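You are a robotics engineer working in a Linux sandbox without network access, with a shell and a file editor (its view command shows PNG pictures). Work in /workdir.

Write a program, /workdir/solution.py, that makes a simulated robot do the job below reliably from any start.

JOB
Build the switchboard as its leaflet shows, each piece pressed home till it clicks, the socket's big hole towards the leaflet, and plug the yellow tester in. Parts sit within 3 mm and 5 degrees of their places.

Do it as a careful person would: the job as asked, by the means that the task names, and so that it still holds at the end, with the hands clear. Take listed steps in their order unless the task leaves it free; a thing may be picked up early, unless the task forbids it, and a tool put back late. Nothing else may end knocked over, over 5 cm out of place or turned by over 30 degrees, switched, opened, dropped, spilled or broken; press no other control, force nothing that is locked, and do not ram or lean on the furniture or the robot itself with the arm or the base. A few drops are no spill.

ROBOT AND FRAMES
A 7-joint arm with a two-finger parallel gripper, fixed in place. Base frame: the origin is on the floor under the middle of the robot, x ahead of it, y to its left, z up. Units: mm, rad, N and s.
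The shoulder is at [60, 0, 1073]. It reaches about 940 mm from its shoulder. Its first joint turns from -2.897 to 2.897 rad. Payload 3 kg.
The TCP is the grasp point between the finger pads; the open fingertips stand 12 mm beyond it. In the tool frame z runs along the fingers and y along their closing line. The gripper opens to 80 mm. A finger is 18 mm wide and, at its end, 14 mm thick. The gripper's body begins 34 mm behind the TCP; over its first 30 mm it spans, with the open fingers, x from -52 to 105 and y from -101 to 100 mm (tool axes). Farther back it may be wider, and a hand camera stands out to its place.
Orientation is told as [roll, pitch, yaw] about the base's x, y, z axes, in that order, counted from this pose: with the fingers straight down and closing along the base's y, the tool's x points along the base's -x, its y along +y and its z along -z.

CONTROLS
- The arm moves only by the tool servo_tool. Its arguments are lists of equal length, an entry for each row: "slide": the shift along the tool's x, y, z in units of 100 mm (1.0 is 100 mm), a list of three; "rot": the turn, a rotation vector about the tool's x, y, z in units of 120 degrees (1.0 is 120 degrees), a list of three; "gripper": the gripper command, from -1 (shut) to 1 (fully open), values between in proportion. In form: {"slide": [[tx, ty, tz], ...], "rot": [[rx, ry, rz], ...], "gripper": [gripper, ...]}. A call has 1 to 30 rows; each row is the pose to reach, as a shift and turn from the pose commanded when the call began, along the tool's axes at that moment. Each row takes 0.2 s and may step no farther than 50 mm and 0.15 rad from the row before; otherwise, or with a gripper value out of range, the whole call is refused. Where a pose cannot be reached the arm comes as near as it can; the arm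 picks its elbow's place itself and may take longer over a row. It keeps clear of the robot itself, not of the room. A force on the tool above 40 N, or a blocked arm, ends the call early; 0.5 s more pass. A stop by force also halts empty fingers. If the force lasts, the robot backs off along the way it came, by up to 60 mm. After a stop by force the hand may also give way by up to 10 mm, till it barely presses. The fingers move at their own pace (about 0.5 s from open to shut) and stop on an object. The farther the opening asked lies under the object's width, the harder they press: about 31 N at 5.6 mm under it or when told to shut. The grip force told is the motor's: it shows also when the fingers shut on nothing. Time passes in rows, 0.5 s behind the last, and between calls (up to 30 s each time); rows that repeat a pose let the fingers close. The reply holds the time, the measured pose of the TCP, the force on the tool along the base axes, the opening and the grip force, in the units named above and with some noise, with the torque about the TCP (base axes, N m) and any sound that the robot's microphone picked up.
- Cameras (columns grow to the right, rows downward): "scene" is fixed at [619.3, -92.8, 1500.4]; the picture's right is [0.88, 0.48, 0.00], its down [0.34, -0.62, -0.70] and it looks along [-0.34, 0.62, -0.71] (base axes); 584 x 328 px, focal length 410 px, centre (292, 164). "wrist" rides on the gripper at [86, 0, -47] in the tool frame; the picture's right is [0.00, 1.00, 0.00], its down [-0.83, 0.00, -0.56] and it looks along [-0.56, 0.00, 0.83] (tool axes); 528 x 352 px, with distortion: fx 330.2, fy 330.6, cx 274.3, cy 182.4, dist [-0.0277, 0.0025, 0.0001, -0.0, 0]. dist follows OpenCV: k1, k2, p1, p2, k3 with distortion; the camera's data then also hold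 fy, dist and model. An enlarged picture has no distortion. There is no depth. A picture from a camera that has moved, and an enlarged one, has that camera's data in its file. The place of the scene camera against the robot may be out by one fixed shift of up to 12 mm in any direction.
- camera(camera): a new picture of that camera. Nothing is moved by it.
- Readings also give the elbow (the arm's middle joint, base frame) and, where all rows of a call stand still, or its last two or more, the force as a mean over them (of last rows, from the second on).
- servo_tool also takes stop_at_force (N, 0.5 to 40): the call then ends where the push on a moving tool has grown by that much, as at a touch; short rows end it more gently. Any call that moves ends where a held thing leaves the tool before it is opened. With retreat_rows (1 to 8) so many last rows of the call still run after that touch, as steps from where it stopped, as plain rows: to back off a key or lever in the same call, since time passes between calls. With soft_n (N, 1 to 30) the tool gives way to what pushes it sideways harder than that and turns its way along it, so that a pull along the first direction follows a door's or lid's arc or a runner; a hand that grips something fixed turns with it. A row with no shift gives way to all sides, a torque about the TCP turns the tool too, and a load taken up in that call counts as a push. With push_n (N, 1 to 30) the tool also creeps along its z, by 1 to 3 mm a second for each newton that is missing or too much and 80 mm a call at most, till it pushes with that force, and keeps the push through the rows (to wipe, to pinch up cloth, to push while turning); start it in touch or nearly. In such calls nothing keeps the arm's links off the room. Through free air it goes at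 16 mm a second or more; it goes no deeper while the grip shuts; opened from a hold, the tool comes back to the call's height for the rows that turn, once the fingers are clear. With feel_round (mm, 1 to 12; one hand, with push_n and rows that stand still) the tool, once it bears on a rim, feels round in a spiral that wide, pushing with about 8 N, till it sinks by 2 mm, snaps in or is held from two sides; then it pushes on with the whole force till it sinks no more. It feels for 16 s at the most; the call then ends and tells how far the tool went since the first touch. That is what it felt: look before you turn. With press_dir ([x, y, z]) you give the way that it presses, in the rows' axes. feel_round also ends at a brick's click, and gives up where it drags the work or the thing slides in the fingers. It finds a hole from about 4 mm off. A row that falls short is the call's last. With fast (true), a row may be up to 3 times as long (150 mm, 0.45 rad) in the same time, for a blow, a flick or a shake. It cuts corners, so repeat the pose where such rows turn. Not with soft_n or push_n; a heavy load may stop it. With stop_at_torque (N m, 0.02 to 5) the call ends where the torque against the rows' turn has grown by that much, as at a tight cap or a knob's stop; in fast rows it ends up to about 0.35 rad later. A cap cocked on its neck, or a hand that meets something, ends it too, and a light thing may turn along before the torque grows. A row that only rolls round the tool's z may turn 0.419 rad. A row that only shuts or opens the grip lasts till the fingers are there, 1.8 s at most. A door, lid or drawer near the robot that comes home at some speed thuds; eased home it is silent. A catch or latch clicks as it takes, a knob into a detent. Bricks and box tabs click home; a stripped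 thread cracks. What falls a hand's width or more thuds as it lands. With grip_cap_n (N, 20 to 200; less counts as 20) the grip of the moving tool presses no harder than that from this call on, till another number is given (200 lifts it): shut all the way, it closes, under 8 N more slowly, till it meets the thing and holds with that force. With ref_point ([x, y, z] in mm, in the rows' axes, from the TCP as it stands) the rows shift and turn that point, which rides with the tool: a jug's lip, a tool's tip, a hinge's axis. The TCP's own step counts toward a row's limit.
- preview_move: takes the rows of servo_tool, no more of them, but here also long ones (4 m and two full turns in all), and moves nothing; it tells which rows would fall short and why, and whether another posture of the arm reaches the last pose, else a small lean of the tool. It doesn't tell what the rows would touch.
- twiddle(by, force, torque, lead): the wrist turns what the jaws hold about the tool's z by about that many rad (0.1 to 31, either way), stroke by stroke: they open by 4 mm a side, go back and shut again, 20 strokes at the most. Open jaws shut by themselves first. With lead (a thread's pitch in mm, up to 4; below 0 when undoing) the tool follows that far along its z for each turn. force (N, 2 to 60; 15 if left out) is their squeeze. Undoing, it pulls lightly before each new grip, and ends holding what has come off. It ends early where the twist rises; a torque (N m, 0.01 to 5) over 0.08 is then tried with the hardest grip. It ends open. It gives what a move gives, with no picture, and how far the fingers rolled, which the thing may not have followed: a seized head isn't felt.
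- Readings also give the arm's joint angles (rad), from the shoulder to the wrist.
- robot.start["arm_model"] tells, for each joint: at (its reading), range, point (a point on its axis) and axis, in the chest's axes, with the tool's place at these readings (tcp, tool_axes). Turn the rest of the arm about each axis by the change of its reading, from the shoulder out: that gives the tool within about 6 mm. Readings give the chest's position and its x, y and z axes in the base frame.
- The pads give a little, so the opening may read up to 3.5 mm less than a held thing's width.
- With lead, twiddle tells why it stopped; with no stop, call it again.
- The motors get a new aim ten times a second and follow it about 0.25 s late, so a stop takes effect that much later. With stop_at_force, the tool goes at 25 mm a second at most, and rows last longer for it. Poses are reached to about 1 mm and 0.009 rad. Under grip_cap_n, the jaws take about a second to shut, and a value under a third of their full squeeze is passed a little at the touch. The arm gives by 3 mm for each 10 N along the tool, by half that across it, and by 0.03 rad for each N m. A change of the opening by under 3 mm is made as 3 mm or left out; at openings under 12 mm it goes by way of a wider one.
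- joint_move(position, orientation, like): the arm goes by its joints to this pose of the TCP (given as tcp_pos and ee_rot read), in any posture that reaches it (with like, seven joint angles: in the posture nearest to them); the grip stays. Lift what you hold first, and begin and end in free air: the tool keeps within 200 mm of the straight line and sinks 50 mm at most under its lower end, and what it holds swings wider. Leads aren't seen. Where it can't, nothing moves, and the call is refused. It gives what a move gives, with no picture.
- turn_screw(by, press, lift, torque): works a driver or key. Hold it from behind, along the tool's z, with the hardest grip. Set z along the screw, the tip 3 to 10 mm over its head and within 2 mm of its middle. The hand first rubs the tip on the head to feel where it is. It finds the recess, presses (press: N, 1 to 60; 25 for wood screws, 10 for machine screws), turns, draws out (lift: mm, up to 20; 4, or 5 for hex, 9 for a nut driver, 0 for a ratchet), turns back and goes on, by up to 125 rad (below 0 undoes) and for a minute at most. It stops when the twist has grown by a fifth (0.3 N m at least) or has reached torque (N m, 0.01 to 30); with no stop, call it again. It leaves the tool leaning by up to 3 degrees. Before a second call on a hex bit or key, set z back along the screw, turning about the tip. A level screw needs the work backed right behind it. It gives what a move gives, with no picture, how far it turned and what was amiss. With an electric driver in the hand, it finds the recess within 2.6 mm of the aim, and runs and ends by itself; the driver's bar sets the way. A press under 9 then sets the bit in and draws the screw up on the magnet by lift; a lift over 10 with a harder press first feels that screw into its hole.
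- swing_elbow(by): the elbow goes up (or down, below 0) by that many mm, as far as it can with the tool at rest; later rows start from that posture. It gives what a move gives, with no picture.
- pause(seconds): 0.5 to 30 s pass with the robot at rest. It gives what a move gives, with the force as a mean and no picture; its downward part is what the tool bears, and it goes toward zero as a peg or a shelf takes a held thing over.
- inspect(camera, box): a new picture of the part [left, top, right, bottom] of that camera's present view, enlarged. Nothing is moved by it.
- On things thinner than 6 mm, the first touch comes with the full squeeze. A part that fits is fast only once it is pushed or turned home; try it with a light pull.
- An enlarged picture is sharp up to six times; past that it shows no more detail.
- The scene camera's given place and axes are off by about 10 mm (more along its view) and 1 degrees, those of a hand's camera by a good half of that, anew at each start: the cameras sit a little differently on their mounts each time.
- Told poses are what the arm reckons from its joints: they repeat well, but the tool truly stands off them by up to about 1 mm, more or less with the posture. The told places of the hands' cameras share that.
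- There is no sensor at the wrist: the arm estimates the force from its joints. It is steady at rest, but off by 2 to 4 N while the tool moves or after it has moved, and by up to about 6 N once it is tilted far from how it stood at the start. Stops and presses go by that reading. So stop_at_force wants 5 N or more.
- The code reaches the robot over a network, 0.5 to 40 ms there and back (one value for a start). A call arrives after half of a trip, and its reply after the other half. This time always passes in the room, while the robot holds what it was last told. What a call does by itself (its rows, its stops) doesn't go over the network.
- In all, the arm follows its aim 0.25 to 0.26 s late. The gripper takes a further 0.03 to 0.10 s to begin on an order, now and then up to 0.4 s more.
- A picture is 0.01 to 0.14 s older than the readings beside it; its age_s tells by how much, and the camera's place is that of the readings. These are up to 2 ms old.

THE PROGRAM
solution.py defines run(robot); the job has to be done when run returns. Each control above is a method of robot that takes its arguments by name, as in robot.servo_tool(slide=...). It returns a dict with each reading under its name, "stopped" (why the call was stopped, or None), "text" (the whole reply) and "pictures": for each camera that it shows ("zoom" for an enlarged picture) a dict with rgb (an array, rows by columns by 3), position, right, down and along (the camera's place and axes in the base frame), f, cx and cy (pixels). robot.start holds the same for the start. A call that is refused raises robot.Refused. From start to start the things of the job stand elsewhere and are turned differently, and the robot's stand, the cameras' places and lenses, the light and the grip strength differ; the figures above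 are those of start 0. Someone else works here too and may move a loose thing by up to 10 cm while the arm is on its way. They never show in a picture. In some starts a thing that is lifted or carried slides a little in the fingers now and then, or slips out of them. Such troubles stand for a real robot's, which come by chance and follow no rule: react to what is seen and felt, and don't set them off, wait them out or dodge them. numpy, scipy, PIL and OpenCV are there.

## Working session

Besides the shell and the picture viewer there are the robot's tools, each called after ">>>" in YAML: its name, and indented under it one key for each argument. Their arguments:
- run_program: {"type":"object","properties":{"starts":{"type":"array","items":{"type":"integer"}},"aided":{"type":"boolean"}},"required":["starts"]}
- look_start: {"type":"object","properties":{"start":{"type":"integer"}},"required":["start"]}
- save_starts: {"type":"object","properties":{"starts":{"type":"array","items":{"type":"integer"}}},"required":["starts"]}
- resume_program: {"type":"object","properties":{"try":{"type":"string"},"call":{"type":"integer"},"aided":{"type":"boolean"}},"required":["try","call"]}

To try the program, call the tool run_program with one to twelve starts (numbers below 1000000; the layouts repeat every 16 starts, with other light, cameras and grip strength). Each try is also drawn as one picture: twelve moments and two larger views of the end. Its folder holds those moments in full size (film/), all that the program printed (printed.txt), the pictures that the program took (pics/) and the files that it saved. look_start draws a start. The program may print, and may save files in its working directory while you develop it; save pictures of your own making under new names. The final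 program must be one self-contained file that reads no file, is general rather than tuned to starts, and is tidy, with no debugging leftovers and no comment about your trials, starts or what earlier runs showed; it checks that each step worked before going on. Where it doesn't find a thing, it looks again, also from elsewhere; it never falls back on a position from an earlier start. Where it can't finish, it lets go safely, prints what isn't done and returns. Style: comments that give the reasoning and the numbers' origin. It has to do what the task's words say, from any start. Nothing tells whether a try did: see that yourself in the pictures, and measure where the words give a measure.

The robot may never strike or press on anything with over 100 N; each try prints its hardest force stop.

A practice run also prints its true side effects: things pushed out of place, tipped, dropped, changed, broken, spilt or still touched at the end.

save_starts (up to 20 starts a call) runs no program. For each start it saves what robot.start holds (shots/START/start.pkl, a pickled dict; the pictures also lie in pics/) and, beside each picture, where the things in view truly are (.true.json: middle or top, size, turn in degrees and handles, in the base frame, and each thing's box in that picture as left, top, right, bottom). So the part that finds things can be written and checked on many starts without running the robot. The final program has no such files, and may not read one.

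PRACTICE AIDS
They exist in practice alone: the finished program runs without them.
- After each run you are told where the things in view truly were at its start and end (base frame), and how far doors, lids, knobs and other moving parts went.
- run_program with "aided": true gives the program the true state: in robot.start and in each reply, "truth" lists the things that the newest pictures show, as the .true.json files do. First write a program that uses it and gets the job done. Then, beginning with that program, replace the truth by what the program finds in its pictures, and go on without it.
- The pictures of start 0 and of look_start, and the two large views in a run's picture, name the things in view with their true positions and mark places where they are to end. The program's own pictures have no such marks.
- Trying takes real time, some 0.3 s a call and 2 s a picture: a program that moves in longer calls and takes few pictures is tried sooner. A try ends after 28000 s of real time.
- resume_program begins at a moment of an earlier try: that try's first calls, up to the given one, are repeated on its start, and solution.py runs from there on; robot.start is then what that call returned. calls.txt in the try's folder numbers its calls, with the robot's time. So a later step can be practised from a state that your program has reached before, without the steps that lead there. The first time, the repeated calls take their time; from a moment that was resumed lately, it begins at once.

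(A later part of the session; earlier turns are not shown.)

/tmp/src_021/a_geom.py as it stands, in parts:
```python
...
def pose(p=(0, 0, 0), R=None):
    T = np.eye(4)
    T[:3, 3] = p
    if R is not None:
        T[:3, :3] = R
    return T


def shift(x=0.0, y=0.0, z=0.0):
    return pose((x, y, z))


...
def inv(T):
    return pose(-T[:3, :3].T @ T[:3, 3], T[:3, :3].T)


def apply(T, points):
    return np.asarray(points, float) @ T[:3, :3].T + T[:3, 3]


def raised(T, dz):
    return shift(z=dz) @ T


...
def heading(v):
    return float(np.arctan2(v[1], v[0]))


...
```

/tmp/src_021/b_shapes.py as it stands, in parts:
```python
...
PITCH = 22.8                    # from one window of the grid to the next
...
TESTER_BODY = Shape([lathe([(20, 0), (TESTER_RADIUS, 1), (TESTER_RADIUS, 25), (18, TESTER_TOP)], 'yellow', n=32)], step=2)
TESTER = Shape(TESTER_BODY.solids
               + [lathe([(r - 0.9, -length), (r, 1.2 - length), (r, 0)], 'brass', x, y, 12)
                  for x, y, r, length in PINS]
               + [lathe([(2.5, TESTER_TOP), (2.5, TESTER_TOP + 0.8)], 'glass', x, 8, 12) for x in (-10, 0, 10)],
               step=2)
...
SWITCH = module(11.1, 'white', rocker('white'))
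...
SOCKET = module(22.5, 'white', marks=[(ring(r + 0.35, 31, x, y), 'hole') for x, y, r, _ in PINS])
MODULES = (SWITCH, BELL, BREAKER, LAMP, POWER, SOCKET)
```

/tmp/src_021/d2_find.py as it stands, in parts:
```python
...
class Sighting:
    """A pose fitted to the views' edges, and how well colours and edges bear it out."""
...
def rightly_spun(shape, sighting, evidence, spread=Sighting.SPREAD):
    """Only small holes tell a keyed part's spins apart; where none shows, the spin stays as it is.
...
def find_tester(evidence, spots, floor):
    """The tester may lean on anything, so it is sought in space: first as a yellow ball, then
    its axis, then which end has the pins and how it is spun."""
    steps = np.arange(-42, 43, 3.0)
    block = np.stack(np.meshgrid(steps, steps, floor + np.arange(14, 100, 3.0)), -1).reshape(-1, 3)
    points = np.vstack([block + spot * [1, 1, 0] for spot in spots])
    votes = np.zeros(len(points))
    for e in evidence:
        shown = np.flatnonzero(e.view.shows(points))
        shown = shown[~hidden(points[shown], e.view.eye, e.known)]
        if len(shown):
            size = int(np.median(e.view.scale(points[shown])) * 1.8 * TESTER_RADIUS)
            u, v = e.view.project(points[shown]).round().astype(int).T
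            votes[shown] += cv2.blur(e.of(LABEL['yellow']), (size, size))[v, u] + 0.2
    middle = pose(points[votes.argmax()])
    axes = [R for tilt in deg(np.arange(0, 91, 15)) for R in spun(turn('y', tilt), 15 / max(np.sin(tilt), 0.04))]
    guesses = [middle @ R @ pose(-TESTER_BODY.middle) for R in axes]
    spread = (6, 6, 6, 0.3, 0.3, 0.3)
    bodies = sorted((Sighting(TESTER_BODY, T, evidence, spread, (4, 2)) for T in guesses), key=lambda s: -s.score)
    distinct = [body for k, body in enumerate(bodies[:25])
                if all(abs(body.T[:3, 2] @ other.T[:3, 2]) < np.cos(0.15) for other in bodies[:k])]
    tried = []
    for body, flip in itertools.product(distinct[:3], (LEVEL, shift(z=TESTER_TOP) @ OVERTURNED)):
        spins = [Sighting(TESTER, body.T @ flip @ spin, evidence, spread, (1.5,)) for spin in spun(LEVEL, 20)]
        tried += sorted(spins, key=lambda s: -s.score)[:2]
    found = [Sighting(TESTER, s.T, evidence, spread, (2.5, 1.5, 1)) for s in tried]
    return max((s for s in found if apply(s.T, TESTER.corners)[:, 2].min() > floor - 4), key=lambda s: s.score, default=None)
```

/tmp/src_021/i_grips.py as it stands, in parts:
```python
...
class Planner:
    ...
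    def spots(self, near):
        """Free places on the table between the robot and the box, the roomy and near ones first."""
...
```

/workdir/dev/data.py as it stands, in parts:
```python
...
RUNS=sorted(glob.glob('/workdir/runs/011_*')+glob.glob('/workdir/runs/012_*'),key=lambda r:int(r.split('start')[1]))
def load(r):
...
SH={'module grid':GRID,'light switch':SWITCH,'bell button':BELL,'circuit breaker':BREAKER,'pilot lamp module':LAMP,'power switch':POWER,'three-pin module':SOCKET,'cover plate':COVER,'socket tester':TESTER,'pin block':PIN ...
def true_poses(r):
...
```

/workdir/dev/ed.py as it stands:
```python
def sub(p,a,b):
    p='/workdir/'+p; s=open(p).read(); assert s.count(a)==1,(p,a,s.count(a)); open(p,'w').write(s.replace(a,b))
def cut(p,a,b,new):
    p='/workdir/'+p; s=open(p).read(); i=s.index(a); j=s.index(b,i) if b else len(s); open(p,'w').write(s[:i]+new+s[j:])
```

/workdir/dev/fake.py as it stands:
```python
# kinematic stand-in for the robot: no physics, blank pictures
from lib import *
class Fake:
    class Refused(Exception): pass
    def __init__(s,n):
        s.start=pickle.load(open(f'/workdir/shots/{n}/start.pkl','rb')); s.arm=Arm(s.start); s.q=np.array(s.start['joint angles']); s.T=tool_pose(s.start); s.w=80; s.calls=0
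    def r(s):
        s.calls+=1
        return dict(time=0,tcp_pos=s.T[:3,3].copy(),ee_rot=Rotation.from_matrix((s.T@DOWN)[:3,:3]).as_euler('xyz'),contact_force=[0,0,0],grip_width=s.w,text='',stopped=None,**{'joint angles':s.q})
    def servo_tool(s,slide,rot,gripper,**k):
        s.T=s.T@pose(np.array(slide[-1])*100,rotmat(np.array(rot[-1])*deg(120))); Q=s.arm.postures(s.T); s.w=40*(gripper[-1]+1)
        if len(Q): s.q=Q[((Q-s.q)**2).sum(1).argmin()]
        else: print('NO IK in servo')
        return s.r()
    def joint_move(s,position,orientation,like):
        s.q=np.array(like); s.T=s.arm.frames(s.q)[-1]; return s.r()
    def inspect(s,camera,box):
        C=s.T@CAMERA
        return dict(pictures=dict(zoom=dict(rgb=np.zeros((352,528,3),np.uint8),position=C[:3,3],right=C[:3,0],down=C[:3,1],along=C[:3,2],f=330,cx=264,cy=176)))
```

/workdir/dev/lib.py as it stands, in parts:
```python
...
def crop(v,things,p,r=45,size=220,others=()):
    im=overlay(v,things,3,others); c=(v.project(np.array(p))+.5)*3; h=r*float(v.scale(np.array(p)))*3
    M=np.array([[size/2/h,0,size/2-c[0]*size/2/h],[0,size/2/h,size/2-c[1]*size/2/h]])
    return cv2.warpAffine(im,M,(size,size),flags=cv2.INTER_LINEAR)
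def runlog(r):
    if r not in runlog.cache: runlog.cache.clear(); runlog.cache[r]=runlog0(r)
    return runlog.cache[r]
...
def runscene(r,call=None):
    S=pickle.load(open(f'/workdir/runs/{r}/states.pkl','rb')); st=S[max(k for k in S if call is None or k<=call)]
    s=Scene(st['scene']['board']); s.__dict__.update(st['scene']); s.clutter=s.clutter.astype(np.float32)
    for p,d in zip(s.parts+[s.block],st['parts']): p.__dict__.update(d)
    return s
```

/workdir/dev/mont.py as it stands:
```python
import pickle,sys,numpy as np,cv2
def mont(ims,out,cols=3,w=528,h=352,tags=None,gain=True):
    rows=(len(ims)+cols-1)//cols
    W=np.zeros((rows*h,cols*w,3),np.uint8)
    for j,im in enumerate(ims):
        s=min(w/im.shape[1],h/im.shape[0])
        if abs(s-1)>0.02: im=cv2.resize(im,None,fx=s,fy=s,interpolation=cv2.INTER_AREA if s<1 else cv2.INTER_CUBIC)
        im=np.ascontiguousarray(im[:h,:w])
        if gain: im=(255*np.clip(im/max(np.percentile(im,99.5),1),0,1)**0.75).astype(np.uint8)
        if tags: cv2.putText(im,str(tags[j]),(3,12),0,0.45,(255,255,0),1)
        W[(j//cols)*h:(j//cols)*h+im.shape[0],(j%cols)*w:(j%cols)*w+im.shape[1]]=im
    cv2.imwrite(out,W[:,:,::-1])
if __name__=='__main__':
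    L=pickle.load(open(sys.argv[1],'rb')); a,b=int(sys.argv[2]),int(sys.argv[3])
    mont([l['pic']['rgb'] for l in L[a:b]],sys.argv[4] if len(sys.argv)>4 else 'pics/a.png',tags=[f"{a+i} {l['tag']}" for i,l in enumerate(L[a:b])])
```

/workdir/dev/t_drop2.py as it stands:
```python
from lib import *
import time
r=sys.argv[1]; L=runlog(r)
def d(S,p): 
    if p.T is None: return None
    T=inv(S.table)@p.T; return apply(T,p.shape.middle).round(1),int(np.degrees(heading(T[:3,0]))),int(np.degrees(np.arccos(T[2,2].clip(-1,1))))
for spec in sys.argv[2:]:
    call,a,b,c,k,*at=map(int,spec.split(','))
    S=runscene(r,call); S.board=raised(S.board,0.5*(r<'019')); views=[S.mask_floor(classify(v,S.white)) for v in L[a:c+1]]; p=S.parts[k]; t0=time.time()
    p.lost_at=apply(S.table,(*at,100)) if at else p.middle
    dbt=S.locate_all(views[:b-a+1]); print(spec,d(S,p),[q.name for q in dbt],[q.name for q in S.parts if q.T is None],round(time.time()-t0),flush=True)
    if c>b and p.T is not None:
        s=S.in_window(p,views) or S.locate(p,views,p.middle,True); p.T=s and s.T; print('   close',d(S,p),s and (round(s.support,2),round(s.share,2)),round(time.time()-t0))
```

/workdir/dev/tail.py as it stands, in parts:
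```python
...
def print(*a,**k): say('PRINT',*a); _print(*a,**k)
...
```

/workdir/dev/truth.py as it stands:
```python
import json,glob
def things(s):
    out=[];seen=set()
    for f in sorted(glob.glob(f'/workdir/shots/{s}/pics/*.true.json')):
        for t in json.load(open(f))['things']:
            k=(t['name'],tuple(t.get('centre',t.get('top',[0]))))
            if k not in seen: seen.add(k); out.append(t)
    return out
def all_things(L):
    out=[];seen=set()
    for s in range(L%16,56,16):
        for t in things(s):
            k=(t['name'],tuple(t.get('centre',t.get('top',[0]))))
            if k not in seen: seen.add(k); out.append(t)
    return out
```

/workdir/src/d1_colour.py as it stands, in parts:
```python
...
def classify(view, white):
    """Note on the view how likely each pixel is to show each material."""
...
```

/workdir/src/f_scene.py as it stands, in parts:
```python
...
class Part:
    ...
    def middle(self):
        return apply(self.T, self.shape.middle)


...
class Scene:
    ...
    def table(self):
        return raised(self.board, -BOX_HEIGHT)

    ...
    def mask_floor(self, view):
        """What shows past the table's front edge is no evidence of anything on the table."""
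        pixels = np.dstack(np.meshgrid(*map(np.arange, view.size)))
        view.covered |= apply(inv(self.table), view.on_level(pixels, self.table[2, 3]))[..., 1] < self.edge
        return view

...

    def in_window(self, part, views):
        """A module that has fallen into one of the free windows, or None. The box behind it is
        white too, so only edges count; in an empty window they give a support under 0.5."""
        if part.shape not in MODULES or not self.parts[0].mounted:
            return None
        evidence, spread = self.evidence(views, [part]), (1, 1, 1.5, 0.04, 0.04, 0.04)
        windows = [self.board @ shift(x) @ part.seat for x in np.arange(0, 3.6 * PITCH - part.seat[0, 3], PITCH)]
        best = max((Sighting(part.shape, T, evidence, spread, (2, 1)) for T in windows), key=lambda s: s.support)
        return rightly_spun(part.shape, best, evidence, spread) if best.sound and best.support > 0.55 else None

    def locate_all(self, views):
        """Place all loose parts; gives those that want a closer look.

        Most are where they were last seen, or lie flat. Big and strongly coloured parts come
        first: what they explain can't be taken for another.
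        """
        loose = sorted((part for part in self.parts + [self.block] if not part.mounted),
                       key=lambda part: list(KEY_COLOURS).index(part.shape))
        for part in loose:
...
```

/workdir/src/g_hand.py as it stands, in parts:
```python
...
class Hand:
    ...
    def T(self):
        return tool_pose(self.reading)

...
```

View /tmp/a.png

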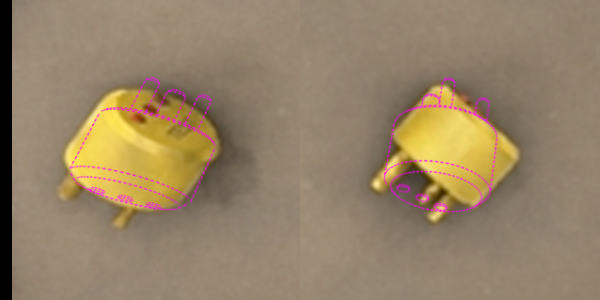

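```bash
cd /workdir; dev/e <<'E'
from ed import *
cut('src/f_scene.py','    def in_window','    def locate_all','''    def in_window(self, part, views):
        """A sighting of a module that was put or has fallen into a free window, or None. The box
        behind it is white too: a white plate gets a share of about 0, an empty window -0.3 and less."""
        if part.shape not in MODULES or not self.parts[0].mounted or (part.lost_at is None and not part.presses):
            return None
        evidence, spread = self.evidence(views, [part]), (1, 1, 1.5, 0.04, 0.04, 0.04)
        windows = [self.board @ shift(x) @ part.seat for x in np.arange(0, 3.6 * PITCH - part.seat[0, 3], PITCH)]
        sightings = [Sighting(part.shape, T, evidence, spread, (2, 1)) for T in windows]
        least = -0.2 if part.shape in (SWITCH, SOCKET) else 0.35
        best = max((s for s in sightings if s.share > least and s.support > 0.25 and s.area > 800),
                   key=lambda s: s.share, default=None)
        return best and rightly_spun(part.shape, best, evidence, spread)

''')
sub('src/d2_find.py',"""    guesses = [middle @ R @ pose(-TESTER_BODY.middle) for R in axes]
""","""    guesses = [middle @ R @ pose(-TESTER_BODY.middle) for R in axes]
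    guesses = [raised(T, max(floor - apply(T, TESTER_BODY.corners)[:, 2].min(), 0)) for T in guesses]
""")
sub('dev/lib.py',"    for p,d in zip(s.parts+[s.block],st['parts']): p.__dict__.update(d)\n","    for p,d in zip(s.parts+[s.block],st['parts']): p.__dict__.update(d)\n")
E
cd dev; python t_drop2.py 021_start32 696,98,103,103,7,68,0 696,107,112,112,7,68,0 696,128,133,133,7,68,0 184,29,34,34,1; grep -c . ../runs/018_start33/verbose.txt; grep -e PRINT -e MAP -e examine -e PICK -e state ../runs/018_start33/verbose.txt | cut -c1-140 | sed -n 1,60p
```

```text
696,98,103,103,7,68,0 (array([68.5, -0. , 51.7]), 0, 1) ['tester'] [] 5
696,107,112,112,7,68,0 (array([68.4,  0.2, 51.2]), 0, 0) ['tester'] [] 5
696,128,133,133,7,68,0 (array([69.2, -0.1, 49.8]), 0, 1) ['tester'] [] 4
184,29,34,34,1 (array([-109.4, -227.6,   15.5]), -149, 0) ['first light switch'] ['tester'] 15
134
44 p11  examine tester [ 78. -83.  21.] tilt 89 0.4mm 1.6d
44 p11 MAP missing []
44 p11 --- state
44 p11 PICK grid [-227.    3.   15.] tilt 0 x w48 l0 d5 o52
59 p12 PRINT Looking again: a move was stopped: the held thing left the tool; the commanded pose is now the measured one
92 p21  examine tester [ 78. -83.  22.] tilt 90 1.7mm 6.9d
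92 p21 MAP missing ['grid']
92 p21 --- state
92 p21 PRINT Looking again: the grid is not to be seen
130 p30  examine LOST grid
147 p33  examine tester [ 79. -83.  21.] tilt 89 2.2mm 157.2d
147 p33 MAP missing ['grid']
147 p33 --- state
147 p33 PRINT Looking again: the grid is not to be seen
180 p42  examine LOST grid
194 p45  examine tester [ 78. -83.  22.] tilt 90 1.5mm 1.9d
194 p45 MAP missing ['grid']
194 p45 --- state
194 p45 PRINT Looking again: the grid is not to be seen
224 p54  examine grid [-33.  -0.  57.] tilt 6 22.7mm 179.8d
238 p57  examine tester [ 79. -83.  21.] tilt 89 1.3mm 4.3d
238 p57 MAP missing []
238 p57 --- state
238 p57 PICK grid [-33.  -0.  57.] tilt 6 x w48 l-7 d5 o52
282 p59 --- state
282 p59 PICK first light switch [  64. -202.   11.] tilt 83 y w42 l-26 d13 o56
308 p61 --- state
308 p61 PICK first light switch [ 108. -184.   18.] tilt 0 y w45 l0 d6.5 o59
347 p63 PRINT Looking again: the first light switch does not go home
381 p72  examine tester [ 78. -83.  22.] tilt 90 2.0mm 4.8d
381 p72 MAP missing ['first light switch']
381 p72 --- state
381 p72 PRINT Looking again: the first light switch is not to be seen
416 p81  examine tester [ 78. -83.  22.] tilt 90 4.4mm 153.2d
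424 p84  examine first light switch [ 68. -15.  43.] tilt 116 28.0mm 178.6d
424 p84 MAP missing []
424 p84 --- state
434 p87  examine pilot lamp [ 32. -95.  11.] tilt 85 1.1mm 1.2d
434 p87 --- state
455 p90  examine pilot lamp [  16. -111.   11.] tilt 86 11.6mm 179.9d
455 p90 --- state
455 p90 PICK tester [ 78. -83.  22.] tilt 90 z w49 l0 d14 o63
475 p92 --- state
475 p92 PICK pilot lamp [  16. -111.   11.] tilt 86 y w45 l-14 d6.5 o59
499 p94 --- state
499 p94 PICK socket [-11.  80.  14.] tilt 1 y w45 l7 d16 o59
524 p96 --- state
537 p99  examine tester [ 121. -137.   22.] tilt 90 20.1mm 51.9d
537 p99 --- state
537 p99 PRINT Looking again: there is no way to take the first light switch
571 p108  examine tester [ 121. -138.   22.] tilt 90 0.2mm 0.7d
579 p111  examine first light switch [-125.    2.   45.] tilt 91 19.1mm 29.1d
579 p111 MAP missing []
579 p111 --- state
579 p111 PICK first light switch [-125.    2.   45.] tilt 91 y w42 l20 d6.5 o56
587 p112 PRINT Looking again: the hand met something on the way to the first light switch
624 p121  examine tester [ 121. -137.   22.] tilt 91 6.7mm 22.1d
638 p124  examine circuit breaker [   8. -247.   10.] tilt 86 2.2mm 10.1d
638 p124 MAP missing ['first light switch']
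638 p124 --- state
```

```bash
cd /workdir; dev/e <<'E'
from lib import *
import re
r='021_start32'; L=runlog(r)
S=runscene(r,184); views=[S.mask_floor(classify(v,S.white)) for v in L[29:35]]; p=S.parts[9]; T0=runscene(r,385).parts[9].T; p.T=None
evidence=S.evidence(views,[p]); floor=S.table[2,3]; spots=[apply(S.table,(124.449,-218.467,16.))]
src=open('/workdir/src/d2_find.py').read(); body=src[src.index('    steps = np.arange(-42'):src.index('    return max((s for s in found if')]
exec('if 1:\n'+body)
print(apply(inv(S.table),middle[:3,3]), apply(inv(S.table)@T0,TESTER_BODY.middle))
for s in bodies[:4]: print('body',s.support,s.share,apply(inv(S.table)@s.T,TESTER_BODY.middle),s.T[2,2])
for s in found: print(round(s.support,2),round(s.share,2),apply(inv(S.table)@s.T,TESTER_BODY.middle),round(s.T[2,2],2),apply(s.T, TESTER.corners)[:, 2].min()-floor)
s=Sighting(TESTER,T0,evidence); print('true',s.support,s.share,apply(inv(S.table)@s.T,TESTER_BODY.middle))
ims=[crop(v,[(TESTER,T)],spots[0],60,300) for v in views[2:4] for T in (T0,s.T)]
cv2.imwrite('/tmp/a.png',np.hstack(ims)[...,::-1])
print([ (v.e['lens']-L[-1].e['lens']).round(3) for v in views[:1]])
E
```

```text
[ 126.59  -212.111   14.839] [ 123.063 -221.079   23.062]
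body 0.1974848091737964 0.6523046022352749 [ 125.587 -212.826   22.174] 0.03183908527138786
body 0.17176087820732014 0.6280351414931625 [ 126.108 -214.292   23.028] 0.9056977947604679
body 0.1839644557387392 0.6591272587549009 [ 124.746 -213.663   23.766] -0.07575337816239691
body 0.17348230515006421 0.647435447465028 [ 125.461 -213.99    25.257] 0.4953098473498043
0.17 0.52 [ 125.683 -212.621   22.608] 0.07 -0.11935736687109966
0.18 0.52 [ 125.501 -212.766   22.275] 0.03 0.07576058015411036
0.15 0.42 [ 126.265 -213.917   19.835] -0.03 -2.1782988401570265
0.14 0.37 [ 126.767 -212.947   20.987] -0.02 -1.0912918779968095
0.18 0.42 [ 126.283 -214.931   22.414] 0.91 -13.8433570361276
0.17 0.41 [ 125.946 -214.983   22.726] 0.91 -12.252894572212881
0.14 0.75 [ 126.541 -215.155   19.988] -0.94 -0.24989821152553304
0.14 0.67 [ 124.975 -214.305   23.403] -0.89 1.8241028042765493
0.17 0.43 [ 124.242 -213.997   23.764] -0.09 1.0468572557346079
0.15 0.42 [ 124.309 -214.145   24.298] -0.09 1.598721729369231
0.16 0.53 [ 124.247 -213.322   23.037] 0.11 -0.10345296219907141
0.17 0.55 [ 123.982 -213.522   22.739] 0.12 -0.4657581250747853
true 0.38954268204217873 0.8397267232003335 [ 121.938 -221.344   22.291]
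[array([0., 0., 0., 0., 0., 0., 0.])]
```

View /tmp/a.png

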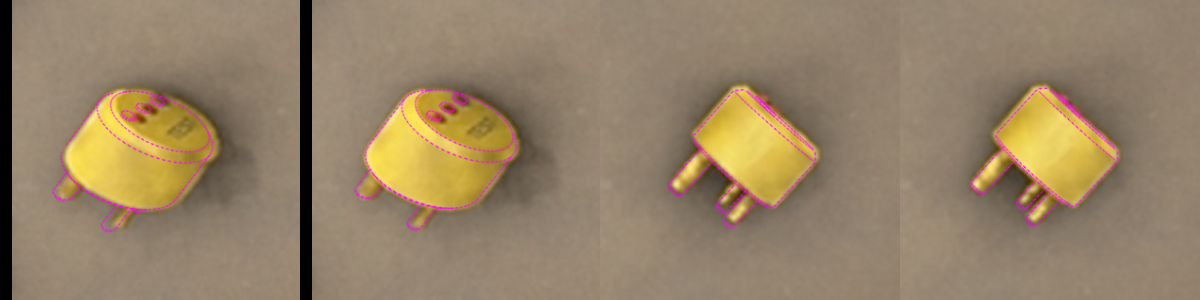

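```bash
cd /workdir; dev/e <<'E'
from ed import *
sub('src/d2_find.py',"evidence, spread, (4, 2)) for T in guesses)","evidence, spread, (9, 4, 2)) for T in guesses)")
E
cd dev; python t_drop2.py 021_start32 184,29,34,34,9 ; cat data.py | head -30; (python t_scene.py 0 1 2 3 4 5 6 7 > /tmp/s1.txt 2>&1 &  python t_scene.py 24 25 26 27 28 29 30 31 > /tmp/s2.txt 2>&1; wait); cat /tmp/s1.txt /tmp/s2.txt
```

```text
184,29,34,34,9 (array([ 125.4, -215.3,   27.2]), -78, 147) ['tester'] [] 8
from lib import *
import truth
RUNS=sorted(glob.glob('/workdir/runs/011_*')+glob.glob('/workdir/runs/012_*'),key=lambda r:int(r.split('start')[1]))
def load(r):
    n=int(r.split('start')[1]); L=pickle.load(open(r+'/log.pkl','rb')); lens=Lens()
    views=[View(e['pic'],lens,[(FINGER,e['T']@T) for T in finger_poses(e['opening'])]) for e in L]
    c=r+'/cal.pkl'
    if os.path.exists(c): B,lens.error=pickle.load(open(c,'rb'))
    else:
        f,sc=find_box(views[0],770,views[0].on_level(views[0].centre,770),250)
        f=calibrate(views,f,lens); B=f.T; print(n,'sup',round(f.support,2),B[:3,3].round(1),round(np.degrees(heading(B[:3,0])),2),lens.error)
        pickle.dump((B,lens.error),open(c,'wb'))
    return n,views,B,lens
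if __name__=='__main__':
    for r in RUNS:
        if os.path.exists(r+'/cal.pkl'): os.remove(r+'/cal.pkl')
        load(r)
SH={'module grid':GRID,'light switch':SWITCH,'bell button':BELL,'circuit breaker':BREAKER,'pilot lamp module':LAMP,'power switch':POWER,'three-pin module':SOCKET,'cover plate':COVER,'socket tester':TESTER,'pin block':PIN_BLOCK}
def true_poses(r):
    c=r+'/true.pkl'
    if os.path.exists(c): return pickle.load(open(c,'rb'))
    n,views,B,lens=load(r); out=[]
    for t in truth.all_things(n):
        if t['name'] not in SH: continue
        s=SH[t['name']]
        if any(nm==t['name'] and np.linalg.norm(apply(T,s.middle)-t['centre'])<8 for nm,T,_ in out): continue
        yaw,tilt=deg(t['yaw']),deg(t['tilt'])
        if tilt==0: Rs=[turn('z',yaw)]
        elif s in (COVER,) or (s is TESTER and tilt<1): Rs=[pose(R=rotmat([tilt*np.cos(a),tilt*np.sin(a),0]))@turn('z',yaw) for a in deg(np.arange(0,360,30))]
        elif s is TESTER: Rs=[turn('z',a)@turn('y',tilt)@turn('z',b) for a in deg(np.arange(0,360,30)) for b in deg(np.arange(0,360,45))]
0: wall -299.5 leaf 168.0 -0.01 edge -407.0  32
1: wall -299.5 leaf 171.0 -0.00 edge -395.0 tester 1mm 10d;  42
2: wall -299.5 leaf 175.0 -0.06 edge -393.5 tester 1mm 114d;  32
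3: wall -298.0 leaf 185.0 -0.02 edge -410.0  27
4: wall -299.5 leaf 168.0 -0.02 edge -398.0  26
5: wall -299.5 leaf 164.0 -0.02 edge -404.0  28
6: wall -299.5 leaf 171.0 -0.02 edge -398.0  29
7: wall -301.0 leaf 177.0 -0.00 edge -396.5  24
24: wall -299.5 leaf 177.0 -0.00 edge -395.0 tester 0mm 24d;  39
25: wall -298.0 leaf 174.0 0.02 edge -396.5  34
26: wall -299.5 leaf 186.0 -0.02 edge -395.0 grid 4mm 1d;  33
27: wall -299.5 leaf 186.0 -0.00 edge -410.0 cover 5mm 5d;  30
28: wall -299.5 leaf 176.0 -0.02 edge -396.5  24
29: wall -299.5 leaf 180.0 -0.02 edge -396.5  27
30: wall -299.5 leaf 177.0 -0.00 edge -393.5  22
31: wall -298.0 leaf 175.0 -0.00 edge -398.0  21
```

```bash
cd /workdir/dev; dev=1; cat > /tmp/q.py <<'E'
import sys; sys.path.insert(0,'/workdir/dev')
from data import *
for r in RUNS:
    n=int(r.split('start')[1])
    if n not in (26,27): continue
    n,views,B,lens=load(r); F=pickle.load(open(r+'/found.pkl','rb')); tr=true_poses(r)
    import truth
    nm='module grid' if n==26 else 'cover plate'; s=SH[nm]
    T=dict(F)[nm]; Tt=[t for k,t,_ in tr if k==nm][0]
    print(n,apply(T,s.middle),np.degrees(np.arccos(T[2,2])),np.degrees(heading(T[:3,0])),'|',apply(Tt,s.middle),np.degrees(np.arccos(min(1,Tt[2,2]))),np.degrees(heading(Tt[:3,0])),[(t['centre'],t['tilt'],t['yaw']) for t in truth.all_things(n) if t['name']==nm][:1],B[2,3])
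E
python /tmp/q.py; (python t_plan.py 0 1 2 3 4 5 6 7 > /tmp/s1.txt 2>&1 &  python t_plan.py 24 25 26 27 28 29 30 31 > /tmp/s2.txt 2>&1; wait); cat /tmp/s1.txt /tmp/s2.txt
```

```text
26 [733.674 371.452 738.666] 0.8491535756296961 1.1867519260006907 | [734.188 373.626 735.751] 0.4153273009460584 1.0216958091418198 [([734.0, 371.0, 737.0], 0, 1.0)] 771.5267155438231
27 [652.389 291.412 733.451] 1.1152859285404284 47.340461079866856 | [652.948 292.293 728.763] 3.954311981203342 47.12850177553053 [([652.0, 292.0, 730.0], 4, 47.0)] 770.0569658133799
0: tes:L-7/5 fir:U14/5 sec:L7/3 sec:U-20/3 bel:U14/5 cir:U-14/6 pil:U-14/3 pow:U-14/2 soc:U7/4 cov:M7/5 tes:Lz-26/3 tes:Lz-7/3 tes:M50/5  12
1: soc:DRAG[ 0. 40.] fir:U-26/5 sec:L0/1 sec:U-14/2 bel:L14/5 bel:U-14/3 cir:U-14/4 pil:DRAG[ -0. -65.] pil:U-14/3 pow:U40/3 cov:M-7/5 tes:Lz-26/4 tes:Lz7/3 tes:M50/5  16
2: bel:L7/7 tes:Lz7/7 fir:L7/5 fir:U40/6 sec:U-14/6 bel:U-20/5 bel:M7/10 cir:U-14/2 pil:U-14/2 pow:U-20/3 cov:M7/5 tes:Lz-26/4 tes:Lz-7/3 tes:M50/5  18
3: cir:L20/6 fir:U-14/5 sec:U-14/2 bel:L7/6 bel:U46/4 cir:U-14/2 pil:U-14/2 pow:U-14/2 cov:M7/5 tes:M40/6  7
4: fir:L14/5 fir:U-14/2 sec:L20/3 sec:U-20/4 bel:Lz-20/6 bel:U40/3 cir:U-14/2 pil:U-14/2 pow:U-14/2 soc:U-7/3 cov:M0/5  14
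5: bel:Lz-26/10 fir:U-20/3 sec:U-14/3 bel:U-14/2 cir:U-14/2 pil:U-14/2 pow:U-14/2 soc:U14/9 cov:M7/5  15
6: bel:DRAG[17. 10.] fir:U14/4 sec:U40/4 bel:U14/4 cir:Lz0/5 cir:U-14/4 pil:U-14/3 pow:U-14/2 cov:M-7/6  16
7: soc:PUSH[ 7. 19.] fir:Lz14/8 fir:U-14/2 sec:L7/5 sec:U-14/2 bel:U-14/5 cir:Lz0/5 cir:U-14/3 pil:U-14/3 pow:U-14/2 soc:U-7/4 cov:M0/5 tes:Lz-7/5 tes:M50/5  15
24: bel:U-26/4 gri:M-14/5 fir:U-14/6 sec:U-26/5 cir:L14/4 cir:U-20/3 pil:Lz0/5 pil:U-14/2 pow:Lz20/7 pow:U-14/2 cov:M7/5 tes:Lz-7/4 tes:M46/5  10
25: fir:Lz0/6 fir:U-14/3 bel:L7/5 bel:U-14/3 cir:U-14/2 pil:Lz0/4 pil:U-14/2 pow:U-14/2 cov:M-7/5 tes:Lz0/4 tes:M46/5  6
26: bel:Lz30/10 fir:U-14/3 sec:U-14/3 bel:U-20/3 cir:U-20/3 pil:U-26/5 pow:U40/5 tes:L-26/4 soc:U20/6 cov:M7/5 tes:M46/5  10
27: tes:L-7/4 fir:U-7/7 sec:L30/6 sec:U-14/3 bel:U-14/3 cir:U-14/2 pil:U-14/2 pow:U-14/2 cov:M7/5 tes:Lz0/2 tes:M50/5  11
28: pow:PUSH[35. 20.] fir:U-14/7 sec:U-20/3 bel:L7/3 bel:U-14/2 cir:U-14/2 pil:U-14/2 pow:U-30/6 soc:U7/3 cov:M7/5  13
29: bel:L-7/4 fir:U-14/2 sec:U14/4 bel:U-14/3 cir:U-14/3 pil:L-7/2 pil:U-14/2 pow:U-14/2 cov:M7/5  6
30: fir:Lz14/6 fir:U-14/2 soc:U0/4 bel:Lz0/8 bel:U-14/4 cir:U-20/2 pil:U-20/3 pow:U46/10 cov:M0/5 tes:M50/5  12
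31: soc:U-14/6 fir:U-26/7 sec:U40/4 bel:U-30/4 cir:U-7/9 pil:Lz-20/6 pil:U-14/2 pow:U-14/6 cov:M7/5 tes:Lz-7/3 tes:M46/6  16
```

```bash
cd /workdir; cat dev/build.sh; dev/build.sh; python -m pyflakes solution.py 2>/dev/null | head
```

```text
#!/bin/bash
# build.sh [run call] : dev build, optionally resuming from a saved state
cd /workdir; cat src/*.py dev/tail.py > solution.py
if [ -n "$1" ]; then python - <<P
import pickle
st=pickle.load(open('/workdir/runs/$1/states.pkl','rb'))[$2]
open('/workdir/solution.py','a').write('\nimport zlib\nRESUME=zlib.decompress(%r)\n'%__import__('zlib').compress(pickle.dumps(st)))
P
fi
python -c "compile(open('/workdir/solution.py').read(),'s','exec')"
```

>>> run_program:
  starts: [32,43,33,44,45,47]

```text
start 32: the program ran to its end; ended at 1044 s after 720 calls; force stops 0; side effects: none; picture: runs/022_start32/film.png
truly, at the start (base frame, mm): module grid middle [240.0, 776.0, 737.0], turned 44.0 degrees; light switch middle [609.0, 365.0, 731.0], turned 125.0 degrees; light switch middle [377.0, 769.0, 737.0], turned -32.0 degrees; bell button middle [432.0, 743.0, 737.0], turned -51.0 degrees; circuit breaker middle [169.0, 609.0, 731.0], turned -83.0 degrees; pilot lamp module middle [318.0, 596.0, 731.0], turned 54.0 degrees; power switch middle [282.0, 469.0, 731.0], turned -153.0 degrees; three-pin module middle [492.0, 678.0, 735.0], turned 142.0 degrees; cover plate middle [553.0, 459.0, 732.0], turned -140.0 degrees; socket tester middle [524.0, 590.0, 743.0], turned -130.0 degrees
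truly, at the end (base frame, mm): module grid middle [406.0, 612.0, 773.0], turned -45.0 degrees; light switch middle [366.0, 652.0, 772.0], turned 135.0 degrees; light switch middle [350.0, 668.0, 772.0], turned -45.0 degrees; bell button middle [383.0, 636.0, 771.0], turned -45.0 degrees; circuit breaker middle [399.0, 620.0, 771.0], turned 135.0 degrees; pilot lamp module middle [415.0, 604.0, 771.0], turned 135.0 degrees; power switch middle [431.0, 588.0, 772.0], turned 135.0 degrees; three-pin module middle [455.0, 563.0, 770.0], turned -45.0 degrees; cover plate middle [406.0, 612.0, 777.0], turned 135.0 degrees; socket tester middle [455.0, 563.0, 789.0], turned -45.0 degrees; pin block middle [547.0, 628.0, 731.0], turned -43.0 degrees; plate rest middle [573.0, 481.0, 723.0], turned -49.0 degrees; switchboard leaflet middle [584.0, 806.0, 853.0], turned -45.0 degrees; plate rest middle [240.0, 776.0, 727.0], turned -46.0 degrees; diaphragm middle [707.0, 375.0, 728.0], turned -45.0 degrees; plunger guide middle [757.0, 424.0, 746.0], turned -45.0 degrees
Looking again: a move was stopped: the held thing left the tool; the commanded pose is now the measured one
The switchboard is built.

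start 43: the program ran to its end; ended at 879 s after 620 calls; force stops 1, the hardest at 40 N; side effects: none; picture: runs/022_start43/film.png
truly, at the start (base frame, mm): module grid middle [330.0, 711.0, 737.0], turned 46.0 degrees; light switch middle [406.0, 482.0, 731.0], turned -134.0 degrees; light switch middle [480.0, 738.0, 731.0], turned -153.0 degrees; bell button middle [477.0, 405.0, 731.0], turned 87.0 degrees; circuit breaker middle [305.0, 415.0, 731.0], turned 24.0 degrees; pilot lamp module middle [315.0, 517.0, 731.0], turned -12.0 degrees; power switch middle [413.0, 342.0, 731.0], turned -103.0 degrees; three-pin module middle [537.0, 639.0, 735.0], turned 164.0 degrees; cover plate middle [652.0, 293.0, 730.0], turned 47.0 degrees; socket tester middle [442.0, 673.0, 741.0], turned -28.0 degrees
truly, at the end (base frame, mm): module grid middle [477.0, 541.0, 773.0], turned -45.0 degrees; light switch middle [421.0, 598.0, 772.0], turned -45.0 degrees; light switch middle [437.0, 582.0, 772.0], turned 135.0 degrees; bell button middle [453.0, 565.0, 771.0], turned 135.0 degrees; circuit breaker middle [469.0, 549.0, 771.0], turned 135.0 degrees; pilot lamp module middle [486.0, 533.0, 771.0], turned -45.0 degrees; power switch middle [502.0, 517.0, 772.0], turned -45.0 degrees; three-pin module middle [526.0, 493.0, 770.0], turned -45.0 degrees; cover plate middle [477.0, 541.0, 777.0], turned 135.0 degrees; socket tester middle [526.0, 493.0, 789.0], turned -45.0 degrees; pin block middle [622.0, 559.0, 731.0], turned -45.0 degrees; plate rest middle [634.0, 385.0, 723.0], turned -45.0 degrees; switchboard leaflet middle [659.0, 755.0, 853.0], turned -45.0 degrees; plate rest middle [330.0, 711.0, 727.0], turned -44.0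 degrees; diaphragm middle [778.0, 304.0, 728.0], turned -45.0 degrees; plunger guide middle [827.0, 354.0, 746.0], turned -45.0 degrees
The switchboard is built.

start 33: the program ran to its end; ended at 1694 s after 1072 calls; force stops 0; side effects: none; picture: runs/022_start33/film.png
truly, at the start (base frame, mm): module grid middle [673.0, 321.0, 737.0], turned 4.0 degrees; light switch middle [468.0, 31.0, 731.0], turned 10.0 degrees; light switch middle [500.0, 274.0, 731.0], turned -126.0 degrees; bell button middle [589.0, 170.0, 731.0], turned 141.0 degrees; circuit breaker middle [422.0, 88.0, 731.0], turned -88.0 degrees; pilot lamp module middle [574.0, 63.0, 731.0], turned 83.0 degrees; power switch middle [497.0, 113.0, 731.0], turned 140.0 degrees; three-pin module middle [750.0, 106.0, 735.0], turned -168.0 degrees; cover plate middle [637.0, -170.0, 729.0], turned -178.0 degrees; socket tester middle [586.0, 17.0, 741.0], turned 155.0 degrees
truly, at the end (base frame, mm): module grid middle [670.0, 95.0, 773.0], turned -90.0 degrees; light switch middle [670.0, 175.0, 772.0], turned -90.0 degrees; light switch middle [670.0, 152.0, 772.0], turned 90.0 degrees; bell button middle [670.0, 129.0, 771.0], turned 90.0 degrees; circuit breaker middle [670.0, 106.0, 771.0], turned -90.0 degrees; pilot lamp module middle [670.0, 84.0, 771.0], turned 90.0 degrees; power switch middle [670.0, 61.0, 772.0], turned -90.0 degrees; three-pin module middle [670.0, 27.0, 770.0], turned -90.0 degrees; cover plate middle [670.0, 95.0, 777.0], turned -90.0 degrees; socket tester middle [670.0, 27.0, 789.0], turned -90.0 degrees; pin block middle [785.0, 5.0, 731.0], turned -90.0 degrees; plate rest middle [670.0, -126.0, 723.0], turned -90.0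 degrees; switchboard leaflet middle [935.0, 104.0, 853.0], turned -90.0 degrees; plate rest middle [673.0, 321.0, 727.0], turned -86.0 degrees; diaphragm middle [715.0, -285.0, 728.0], turned -90.0 degrees; plunger guide middle [785.0, -285.0, 746.0], turned -90.0 degrees
Looking again: the second light switch is not where it was
Looking again: the second light switch is not where it was
Looking again: the second light switch is not where it was
Looking again: the second light switch is not where it was
Looking again: the second light switch is not where it was
Looking again: a move was stopped: stopped in row 4: the held thing left the tool; the commanded pose is now the measured one
The switchboard is built.

start 44: the program ran to its end; ended at 1113 s after 761 calls; force stops 0; side effects: none; picture: runs/022_start44/film.png
truly, at the start (base frame, mm): module grid middle [558.0, 453.0, 737.0], turned 9.0 degrees; light switch middle [548.0, 149.0, 731.0], turned -100.0 degrees; light switch middle [475.0, 326.0, 731.0], turned -37.0 degrees; bell button middle [548.0, 334.0, 731.0], turned -127.0 degrees; circuit breaker middle [514.0, 250.0, 731.0], turned 109.0 degrees; pilot lamp module middle [469.0, 88.0, 731.0], turned 58.0 degrees; power switch middle [796.0, 387.0, 731.0], turned -34.0 degrees; three-pin module middle [756.0, 229.0, 735.0], turned -70.0 degrees; cover plate middle [651.0, -11.0, 729.0], turned -8.0 degrees; socket tester middle [792.0, 144.0, 747.0], turned -81.0 degrees
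truly, at the end (base frame, mm): module grid middle [670.0, 245.0, 773.0], turned -90.0 degrees; light switch middle [671.0, 302.0, 772.0], turned -90.0 degrees; light switch middle [671.0, 325.0, 772.0], turned 90.0 degrees; bell button middle [670.0, 279.0, 771.0], turned -90.0 degrees; circuit breaker middle [671.0, 256.0, 771.0], turned 90.0 degrees; pilot lamp module middle [671.0, 233.0, 771.0], turned 90.0 degrees; power switch middle [670.0, 211.0, 772.0], turned -90.0 degrees; three-pin module middle [670.0, 176.0, 770.0], turned -90.0 degrees; cover plate middle [670.0, 245.0, 777.0], turned 90.0 degrees; socket tester middle [670.0, 176.0, 789.0], turned -90.0 degrees; pin block middle [792.0, 144.0, 731.0], turned -81.0 degrees; plate rest middle [685.0, 24.0, 723.0], turned -92.0 degrees; switchboard leaflet middle [941.0, 279.0, 853.0], turned -91.0 degrees; plate rest middle [558.0, 453.0, 727.0], turned -81.0 degrees; diaphragm middle [715.0, -135.0, 728.0], turned -90.0 degrees; plunger guide middle [785.0, -135.0, 746.0], turned -90.0 degrees
Looking again: the first light switch is not properly in the fingers
Looking again: the socket is not properly in the fingers
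The switchboard is built.

start 45: the program ran to its end; ended at 763 s after 563 calls; force stops 0; side effects: none; picture: runs/022_start45/film.png
truly, at the start (base frame, mm): module grid middle [659.0, 532.0, 737.0], turned 0.0 degrees; light switch middle [497.0, 184.0, 731.0], turned 76.0 degrees; light switch middle [771.0, 422.0, 737.0], turned -83.0 degrees; bell button middle [778.0, 330.0, 731.0], turned -87.0 degrees; circuit breaker middle [563.0, 319.0, 731.0], turned -10.0 degrees; pilot lamp module middle [580.0, 403.0, 731.0], turned 177.0 degrees; power switch middle [401.0, 275.0, 731.0], turned -171.0 degrees; three-pin module middle [758.0, 270.0, 735.0], turned 176.0 degrees; cover plate middle [626.0, 68.0, 732.0], turned 5.0 degrees; socket tester middle [748.0, 193.0, 747.0], turned -90.0 degrees; valve body middle [611.0, -120.0, 740.0], turned -90.0 degrees; plunger middle [555.0, -240.0, 739.0], turned -90.0 degrees; plunger middle [555.0, -280.0, 739.0], turned -90.0 degrees; diaphragm middle [715.0, -85.0, 728.0], turned -90.0 degrees; diaphragm middle [715.0, -145.0, 728.0], turned -90.0 degrees; plate rest middle [626.0, 68.0, 723.0], turned -85.0 degrees
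truly, at the end (base frame, mm): module grid middle [670.0, 295.0, 773.0], turned -90.0 degrees; bell button middle [670.0, 329.0, 771.0], turned -90.0 degrees; circuit breaker middle [670.0, 306.0, 771.0], turned 90.0 degrees; pilot lamp module middle [670.0, 284.0, 771.0], turned -90.0 degrees; power switch middle [670.0, 261.0, 772.0], turned -90.0 degrees; three-pin module middle [670.0, 227.0, 770.0], turned -90.0 degrees; cover plate middle [670.0, 295.0, 777.0], turned -90.0 degrees; socket tester middle [670.0, 227.0, 789.0], turned -90.0 degrees; pin block middle [748.0, 193.0, 731.0], turned -90.0 degrees; plate rest middle [626.0, 68.0, 723.0], turned -85.0 degrees; switchboard leaflet middle [945.0, 277.0, 853.0], turned -91.0 degrees; plate rest middle [659.0, 532.0, 727.0], turned -90.0 degrees; diaphragm middle [715.0, -85.0, 728.0], turned -90.0 degrees; plunger guide middle [785.0, -85.0, 746.0], turned -90.0 degrees; valve body middle [611.0, -120.0, 740.0], turned -90.0 degrees; diaphragm middle [715.0, -145.0, 728.0], turned -90.0 degrees
The switchboard is built.

start 47: the program ran to its end; ended at 1179 s after 791 calls; force stops 0; side effects: none; picture: runs/022_start47/film.png
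truly, at the start (base frame, mm): module grid middle [237.0, 722.0, 737.0], turned 54.0 degrees; light switch middle [291.0, 509.0, 731.0], turned -140.0 degrees; light switch middle [424.0, 764.0, 731.0], turned 114.0 degrees; bell button middle [243.0, 576.0, 731.0], turned 122.0 degrees; circuit breaker middle [127.0, 582.0, 731.0], turned 29.0 degrees; pilot lamp module middle [328.0, 574.0, 731.0], turned -29.0 degrees; power switch middle [398.0, 471.0, 731.0], turned -39.0 degrees; three-pin module middle [499.0, 674.0, 735.0], turned -28.0 degrees; cover plate middle [587.0, 425.0, 729.0], turned -137.0 degrees; socket tester middle [366.0, 375.0, 741.0], turned 11.0 degrees; valve body middle [658.0, 277.0, 740.0], turned -45.0 degrees; plunger middle [704.0, 152.0, 739.0], turned -45.0 degrees; plunger middle [732.0, 124.0, 739.0], turned -45.0 degrees; red terminal cap middle [764.0, 92.0, 738.0], turned -45.0 degrees; plate rest middle [562.0, 456.0, 723.0], turned -45.0 degrees
truly, at the end (base frame, mm): module grid middle [406.0, 612.0, 773.0], turned -45.0 degrees; light switch middle [366.0, 652.0, 772.0], turned 135.0 degrees; light switch middle [350.0, 668.0, 772.0], turned 135.0 degrees; bell button middle [382.0, 636.0, 771.0], turned 135.0 degrees; circuit breaker middle [399.0, 620.0, 771.0], turned -45.0 degrees; pilot lamp module middle [415.0, 604.0, 771.0], turned -45.0 degrees; power switch middle [431.0, 588.0, 772.0], turned -45.0 degrees; three-pin module middle [455.0, 563.0, 770.0], turned -45.0 degrees; cover plate middle [406.0, 612.0, 777.0], turned -45.0 degrees; socket tester middle [455.0, 563.0, 789.0], turned -45.0 degrees; pin block middle [551.0, 629.0, 731.0], turned -45.0 degrees; plate rest middle [563.0, 456.0,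 723.0], turned -45.0 degrees; switchboard leaflet middle [601.0, 800.0, 853.0], turned -45.0 degrees; plate rest middle [237.0, 722.0, 727.0], turned -36.0 degrees; diaphragm middle [707.0, 375.0, 728.0], turned -45.0 degrees; plunger guide middle [757.0, 424.0, 746.0], turned -45.0 degrees
Looking again: there is no free way for the arm
Looking again: there is no free way for the arm
Looking again: a move was stopped: the held thing left the tool; the commanded pose is now the measured one
The switchboard is built.
```

```bash
cd /workdir; grep -B12 -A8 -i 'STOPPED.*force' runs/022_start43/verbose.txt | cut -c1-230; echo; grep -v -e '--- state' runs/022_start33/verbose.txt | cut -c1-150 | sed -n 1,90p
```

```text
206 p22 LAY [ 194. -212.    2.]
212 p23  inhand [0.1 0.  0.2] [ 0.1 -0.1  0.1] sup 0.58
218 p23 --- state
218 p23 PICK second light switch [ 195. -211.   18.] tilt 0 y w45 l0 d6.5 o59
222 p24  confirm 1.2mm 0.3d sup 0.68 share 0.77 
229 p24  w 44.0
229 p24 MOUNT
237 p25  inhand [-0.2  0.   0.1] [-0.  -0.1 -0.1] sup 0.63 [0.1 0.6 0.1] 0.79
241 p25  feel short [-0.1  0.5 15.5] STOP
242 p25  STOPPED stopped in row 8: it sank and bears again, or is held from two sides; the commanded pose is now the measured one
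243 p25  press ['feel_round'] [ 0.1 -0.1 -7.9] z 27.1 clicks 2
244 p25  HEARD  snap
244 p25  STOPPED stopped in row 4: the force on the tool passed its limit at 40 N (the readings are from after the stop); the commanded pose is now the measured one
245 p25  press ['soft_n'] [ 0.1  0.3 -6.9] z 20.2 clicks 3
247 p25 --- state
247 p25 PICK bell button [ 96. -96.  10.] tilt 86 y w45 l-14 d16 o59
251 p26  confirm 2.0mm 0.3d sup 0.79 share 0.86 
258 p26  w 44.2
258 p26 LAY [ 194. -212.    2.]
264 p27  inhand [0.1 0.  0.1] [-0.2 -0.1  0. ] sup 0.73
270 p27 --- state

33 p8  feel short [0.3 0.1 6.1] STOP
50 p11  examine tester [ 79. -83.  22.] tilt 90 0.7mm 9.1d
50 p11 MAP missing []
50 p11 PICK grid [-227.    3.   16.] tilt 0 x w48 l0 d5 o52
55 p12  confirm 0.9mm 0.6d sup 0.87 share 0.85 
62 p12  w 47.0
62 p12 MOUNT
70 p13  inhand [-0.1 -0.   0.5] [-0.  -0.5  0.1] sup 0.78 [0.6 0.  0.5] 0.69
75 p13  HEARD  snap
76 p13  press ['soft_n'] [-0.6 -0.2 -2.1] z 12.2 clicks 1
78 p13 PICK first light switch [  64. -202.   11.] tilt 83 y w45 l-14 d10 o52
82 p14  confirm 1.9mm 2.6d sup 0.76 share 0.81 
89 p14  w 44.1
89 p14 LAY [ 109. -184.    2.]
93 p15  inhand [-0.4 -0.  -0.2] [-0.   0.  -0.2] sup 0.70
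99 p15 PICK first light switch [ 109. -184.   18.] tilt 0 y w45 l0 d6.5 o59
105 p16  confirm 1.7mm 0.5d sup 0.69 share 0.81 
112 p16  w 43.8
112 p16 MOUNT
120 p17  inhand [ 0.1 -0.  -0.1] [-0.1  0.4  0.1] sup 0.70 [-0.1  0.7 -0. ] 0.82
124 p17  feel short [-0.1  0.2 13.4] STOP
125 p17  STOPPED stopped in row 8: it sank and bears again, or is held from two sides; the commanded pose is now the measured one
126 p17  press ['feel_round'] [-0.9  0.4 -6.3] z 26.3 clicks 1
127 p17  HEARD  snap
128 p17  press ['soft_n'] [ 1.2  0.  -6.3] z 20.0 clicks 2
130 p17 PICK second light switch [-179. -170.    9.] tilt 84 y w45 l0 d16 o59
134 p18  confirm 2.6mm 1.2d sup 0.62 share 0.87 
141 p18  w 44.4
141 p18 LAY [-124. -168.   10.]
143 p19  inhand [ 0.1 -0.  -0.5] [-0.1  0.1 -0.3] sup 0.57
147 p19  feel short [0.1 0.2 1.1] STOP
149 p19 PICK second light switch [-135. -155.   11.] tilt 86 y w45 l-14 d19 o59
156 p20  confirm 0.0mm 0.0d sup 0.79 share -0.19 NO
170 p23  examine second light switch [-134. -157.   11.] tilt 84 2.4mm 1.9d
170 p23  w 59.2
170 p23 PICK second light switch [-134. -157.   11.] tilt 84 y w45 l-14 d19 o59
178 p24  confirm 0.0mm 0.0d sup 0.80 share -0.15 NO
178 p24  w 59.2
178 p24 PRINT Looking again: the second light switch is not where it was
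178 p24 BACKOUT
214 p33  examine tester [ 79. -83.  22.] tilt 89 1.6mm 0.4d
214 p33 MAP missing []
214 p33 PICK second light switch [-134. -157.   10.] tilt 83 y w45 l-14 d19 o59
222 p34  confirm 0.0mm 0.0d sup 0.72 share -0.23 NO
236 p37  examine second light switch [-134. -157.   11.] tilt 84 1.7mm 179.9d
236 p37  w 59.2
236 p37 PICK second light switch [-134. -157.   11.] tilt 84 y w45 l-14 d19 o59
244 p38  confirm 0.0mm 0.0d sup 0.79 share -0.15 NO
244 p38  w 59.2
244 p38 PRINT Looking again: the second light switch is not where it was
244 p38 BACKOUT
280 p47  examine tester [ 78. -83.  22.] tilt 90 2.1mm 6.8d
280 p47 MAP missing []
280 p47 PICK second light switch [-134. -157.   10.] tilt 84 y w45 l-14 d19 o59
288 p48  confirm 0.0mm 0.0d sup 0.80 share -0.19 NO
302 p51  examine second light switch [-134. -157.   11.] tilt 84 1.4mm 1.4d
302 p51  w 59.2
302 p51 PICK second light switch [-134. -157.   11.] tilt 84 y w45 l-14 d19 o59
310 p52  confirm 0.0mm 0.0d sup 0.80 share -0.19 NO
310 p52  w 59.2
310 p52 PRINT Looking again: the second light switch is not where it was
310 p52 BACKOUT
346 p61  examine tester [ 78. -84.  22.] tilt 89 0.5mm 2.3d
346 p61 MAP missing []
346 p61 PICK second light switch [-134. -156.   10.] tilt 84 y w45 l-14 d19 o59
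354 p62  confirm 0.0mm 0.0d sup 0.80 share -0.18 NO
368 p65  examine second light switch [-134. -157.   11.] tilt 84 1.4mm 1.5d
368 p65  w 59.2
368 p65 PICK second light switch [-134. -157.   11.] tilt 84 y w45 l-14 d19 o59
376 p66  confirm 0.0mm 0.0d sup 0.80 share -0.16 NO
376 p66  w 59.2
376 p66 PRINT Looking again: the second light switch is not where it was
376 p66 BACKOUT
412 p75  examine tester [ 78. -83.  22.] tilt 90 0.8mm 3.7d
412 p75 MAP missing []
412 p75 PICK second light switch [-134. -157.    9.] tilt 83 y w45 l-14 d16 o59
420 p76  confirm 0.0mm 0.0d sup 0.72 share -0.17 NO
434 p79  examine second light switch [-134. -157.   11.] tilt 84 2.1mm 1.5d
434 p79  w 59.2
434 p79 PICK second light switch [-134. -157.   11.] tilt 84 y w45 l-14 d19 o59
442 p80  confirm 0.0mm 0.0d sup 0.79 share -0.15 NO
442 p80  w 59.2
442 p80 PRINT Looking again: the second light switch is not where it was
442 p80 BACKOUT
478 p89  examine tester [ 78. -83.  22.] tilt 89 0.4mm 2.1d
478 p89 MAP missing []
478 p89 PICK second light switch [-134. -156.   10.] tilt 83 y w42 l40 d6.5 o56
482 p90  confirm 0.8mm 0.9d sup 0.74 share 0.86 
489 p90  w 40.6
489 p90 LAY [-106. -218.    2.]
```

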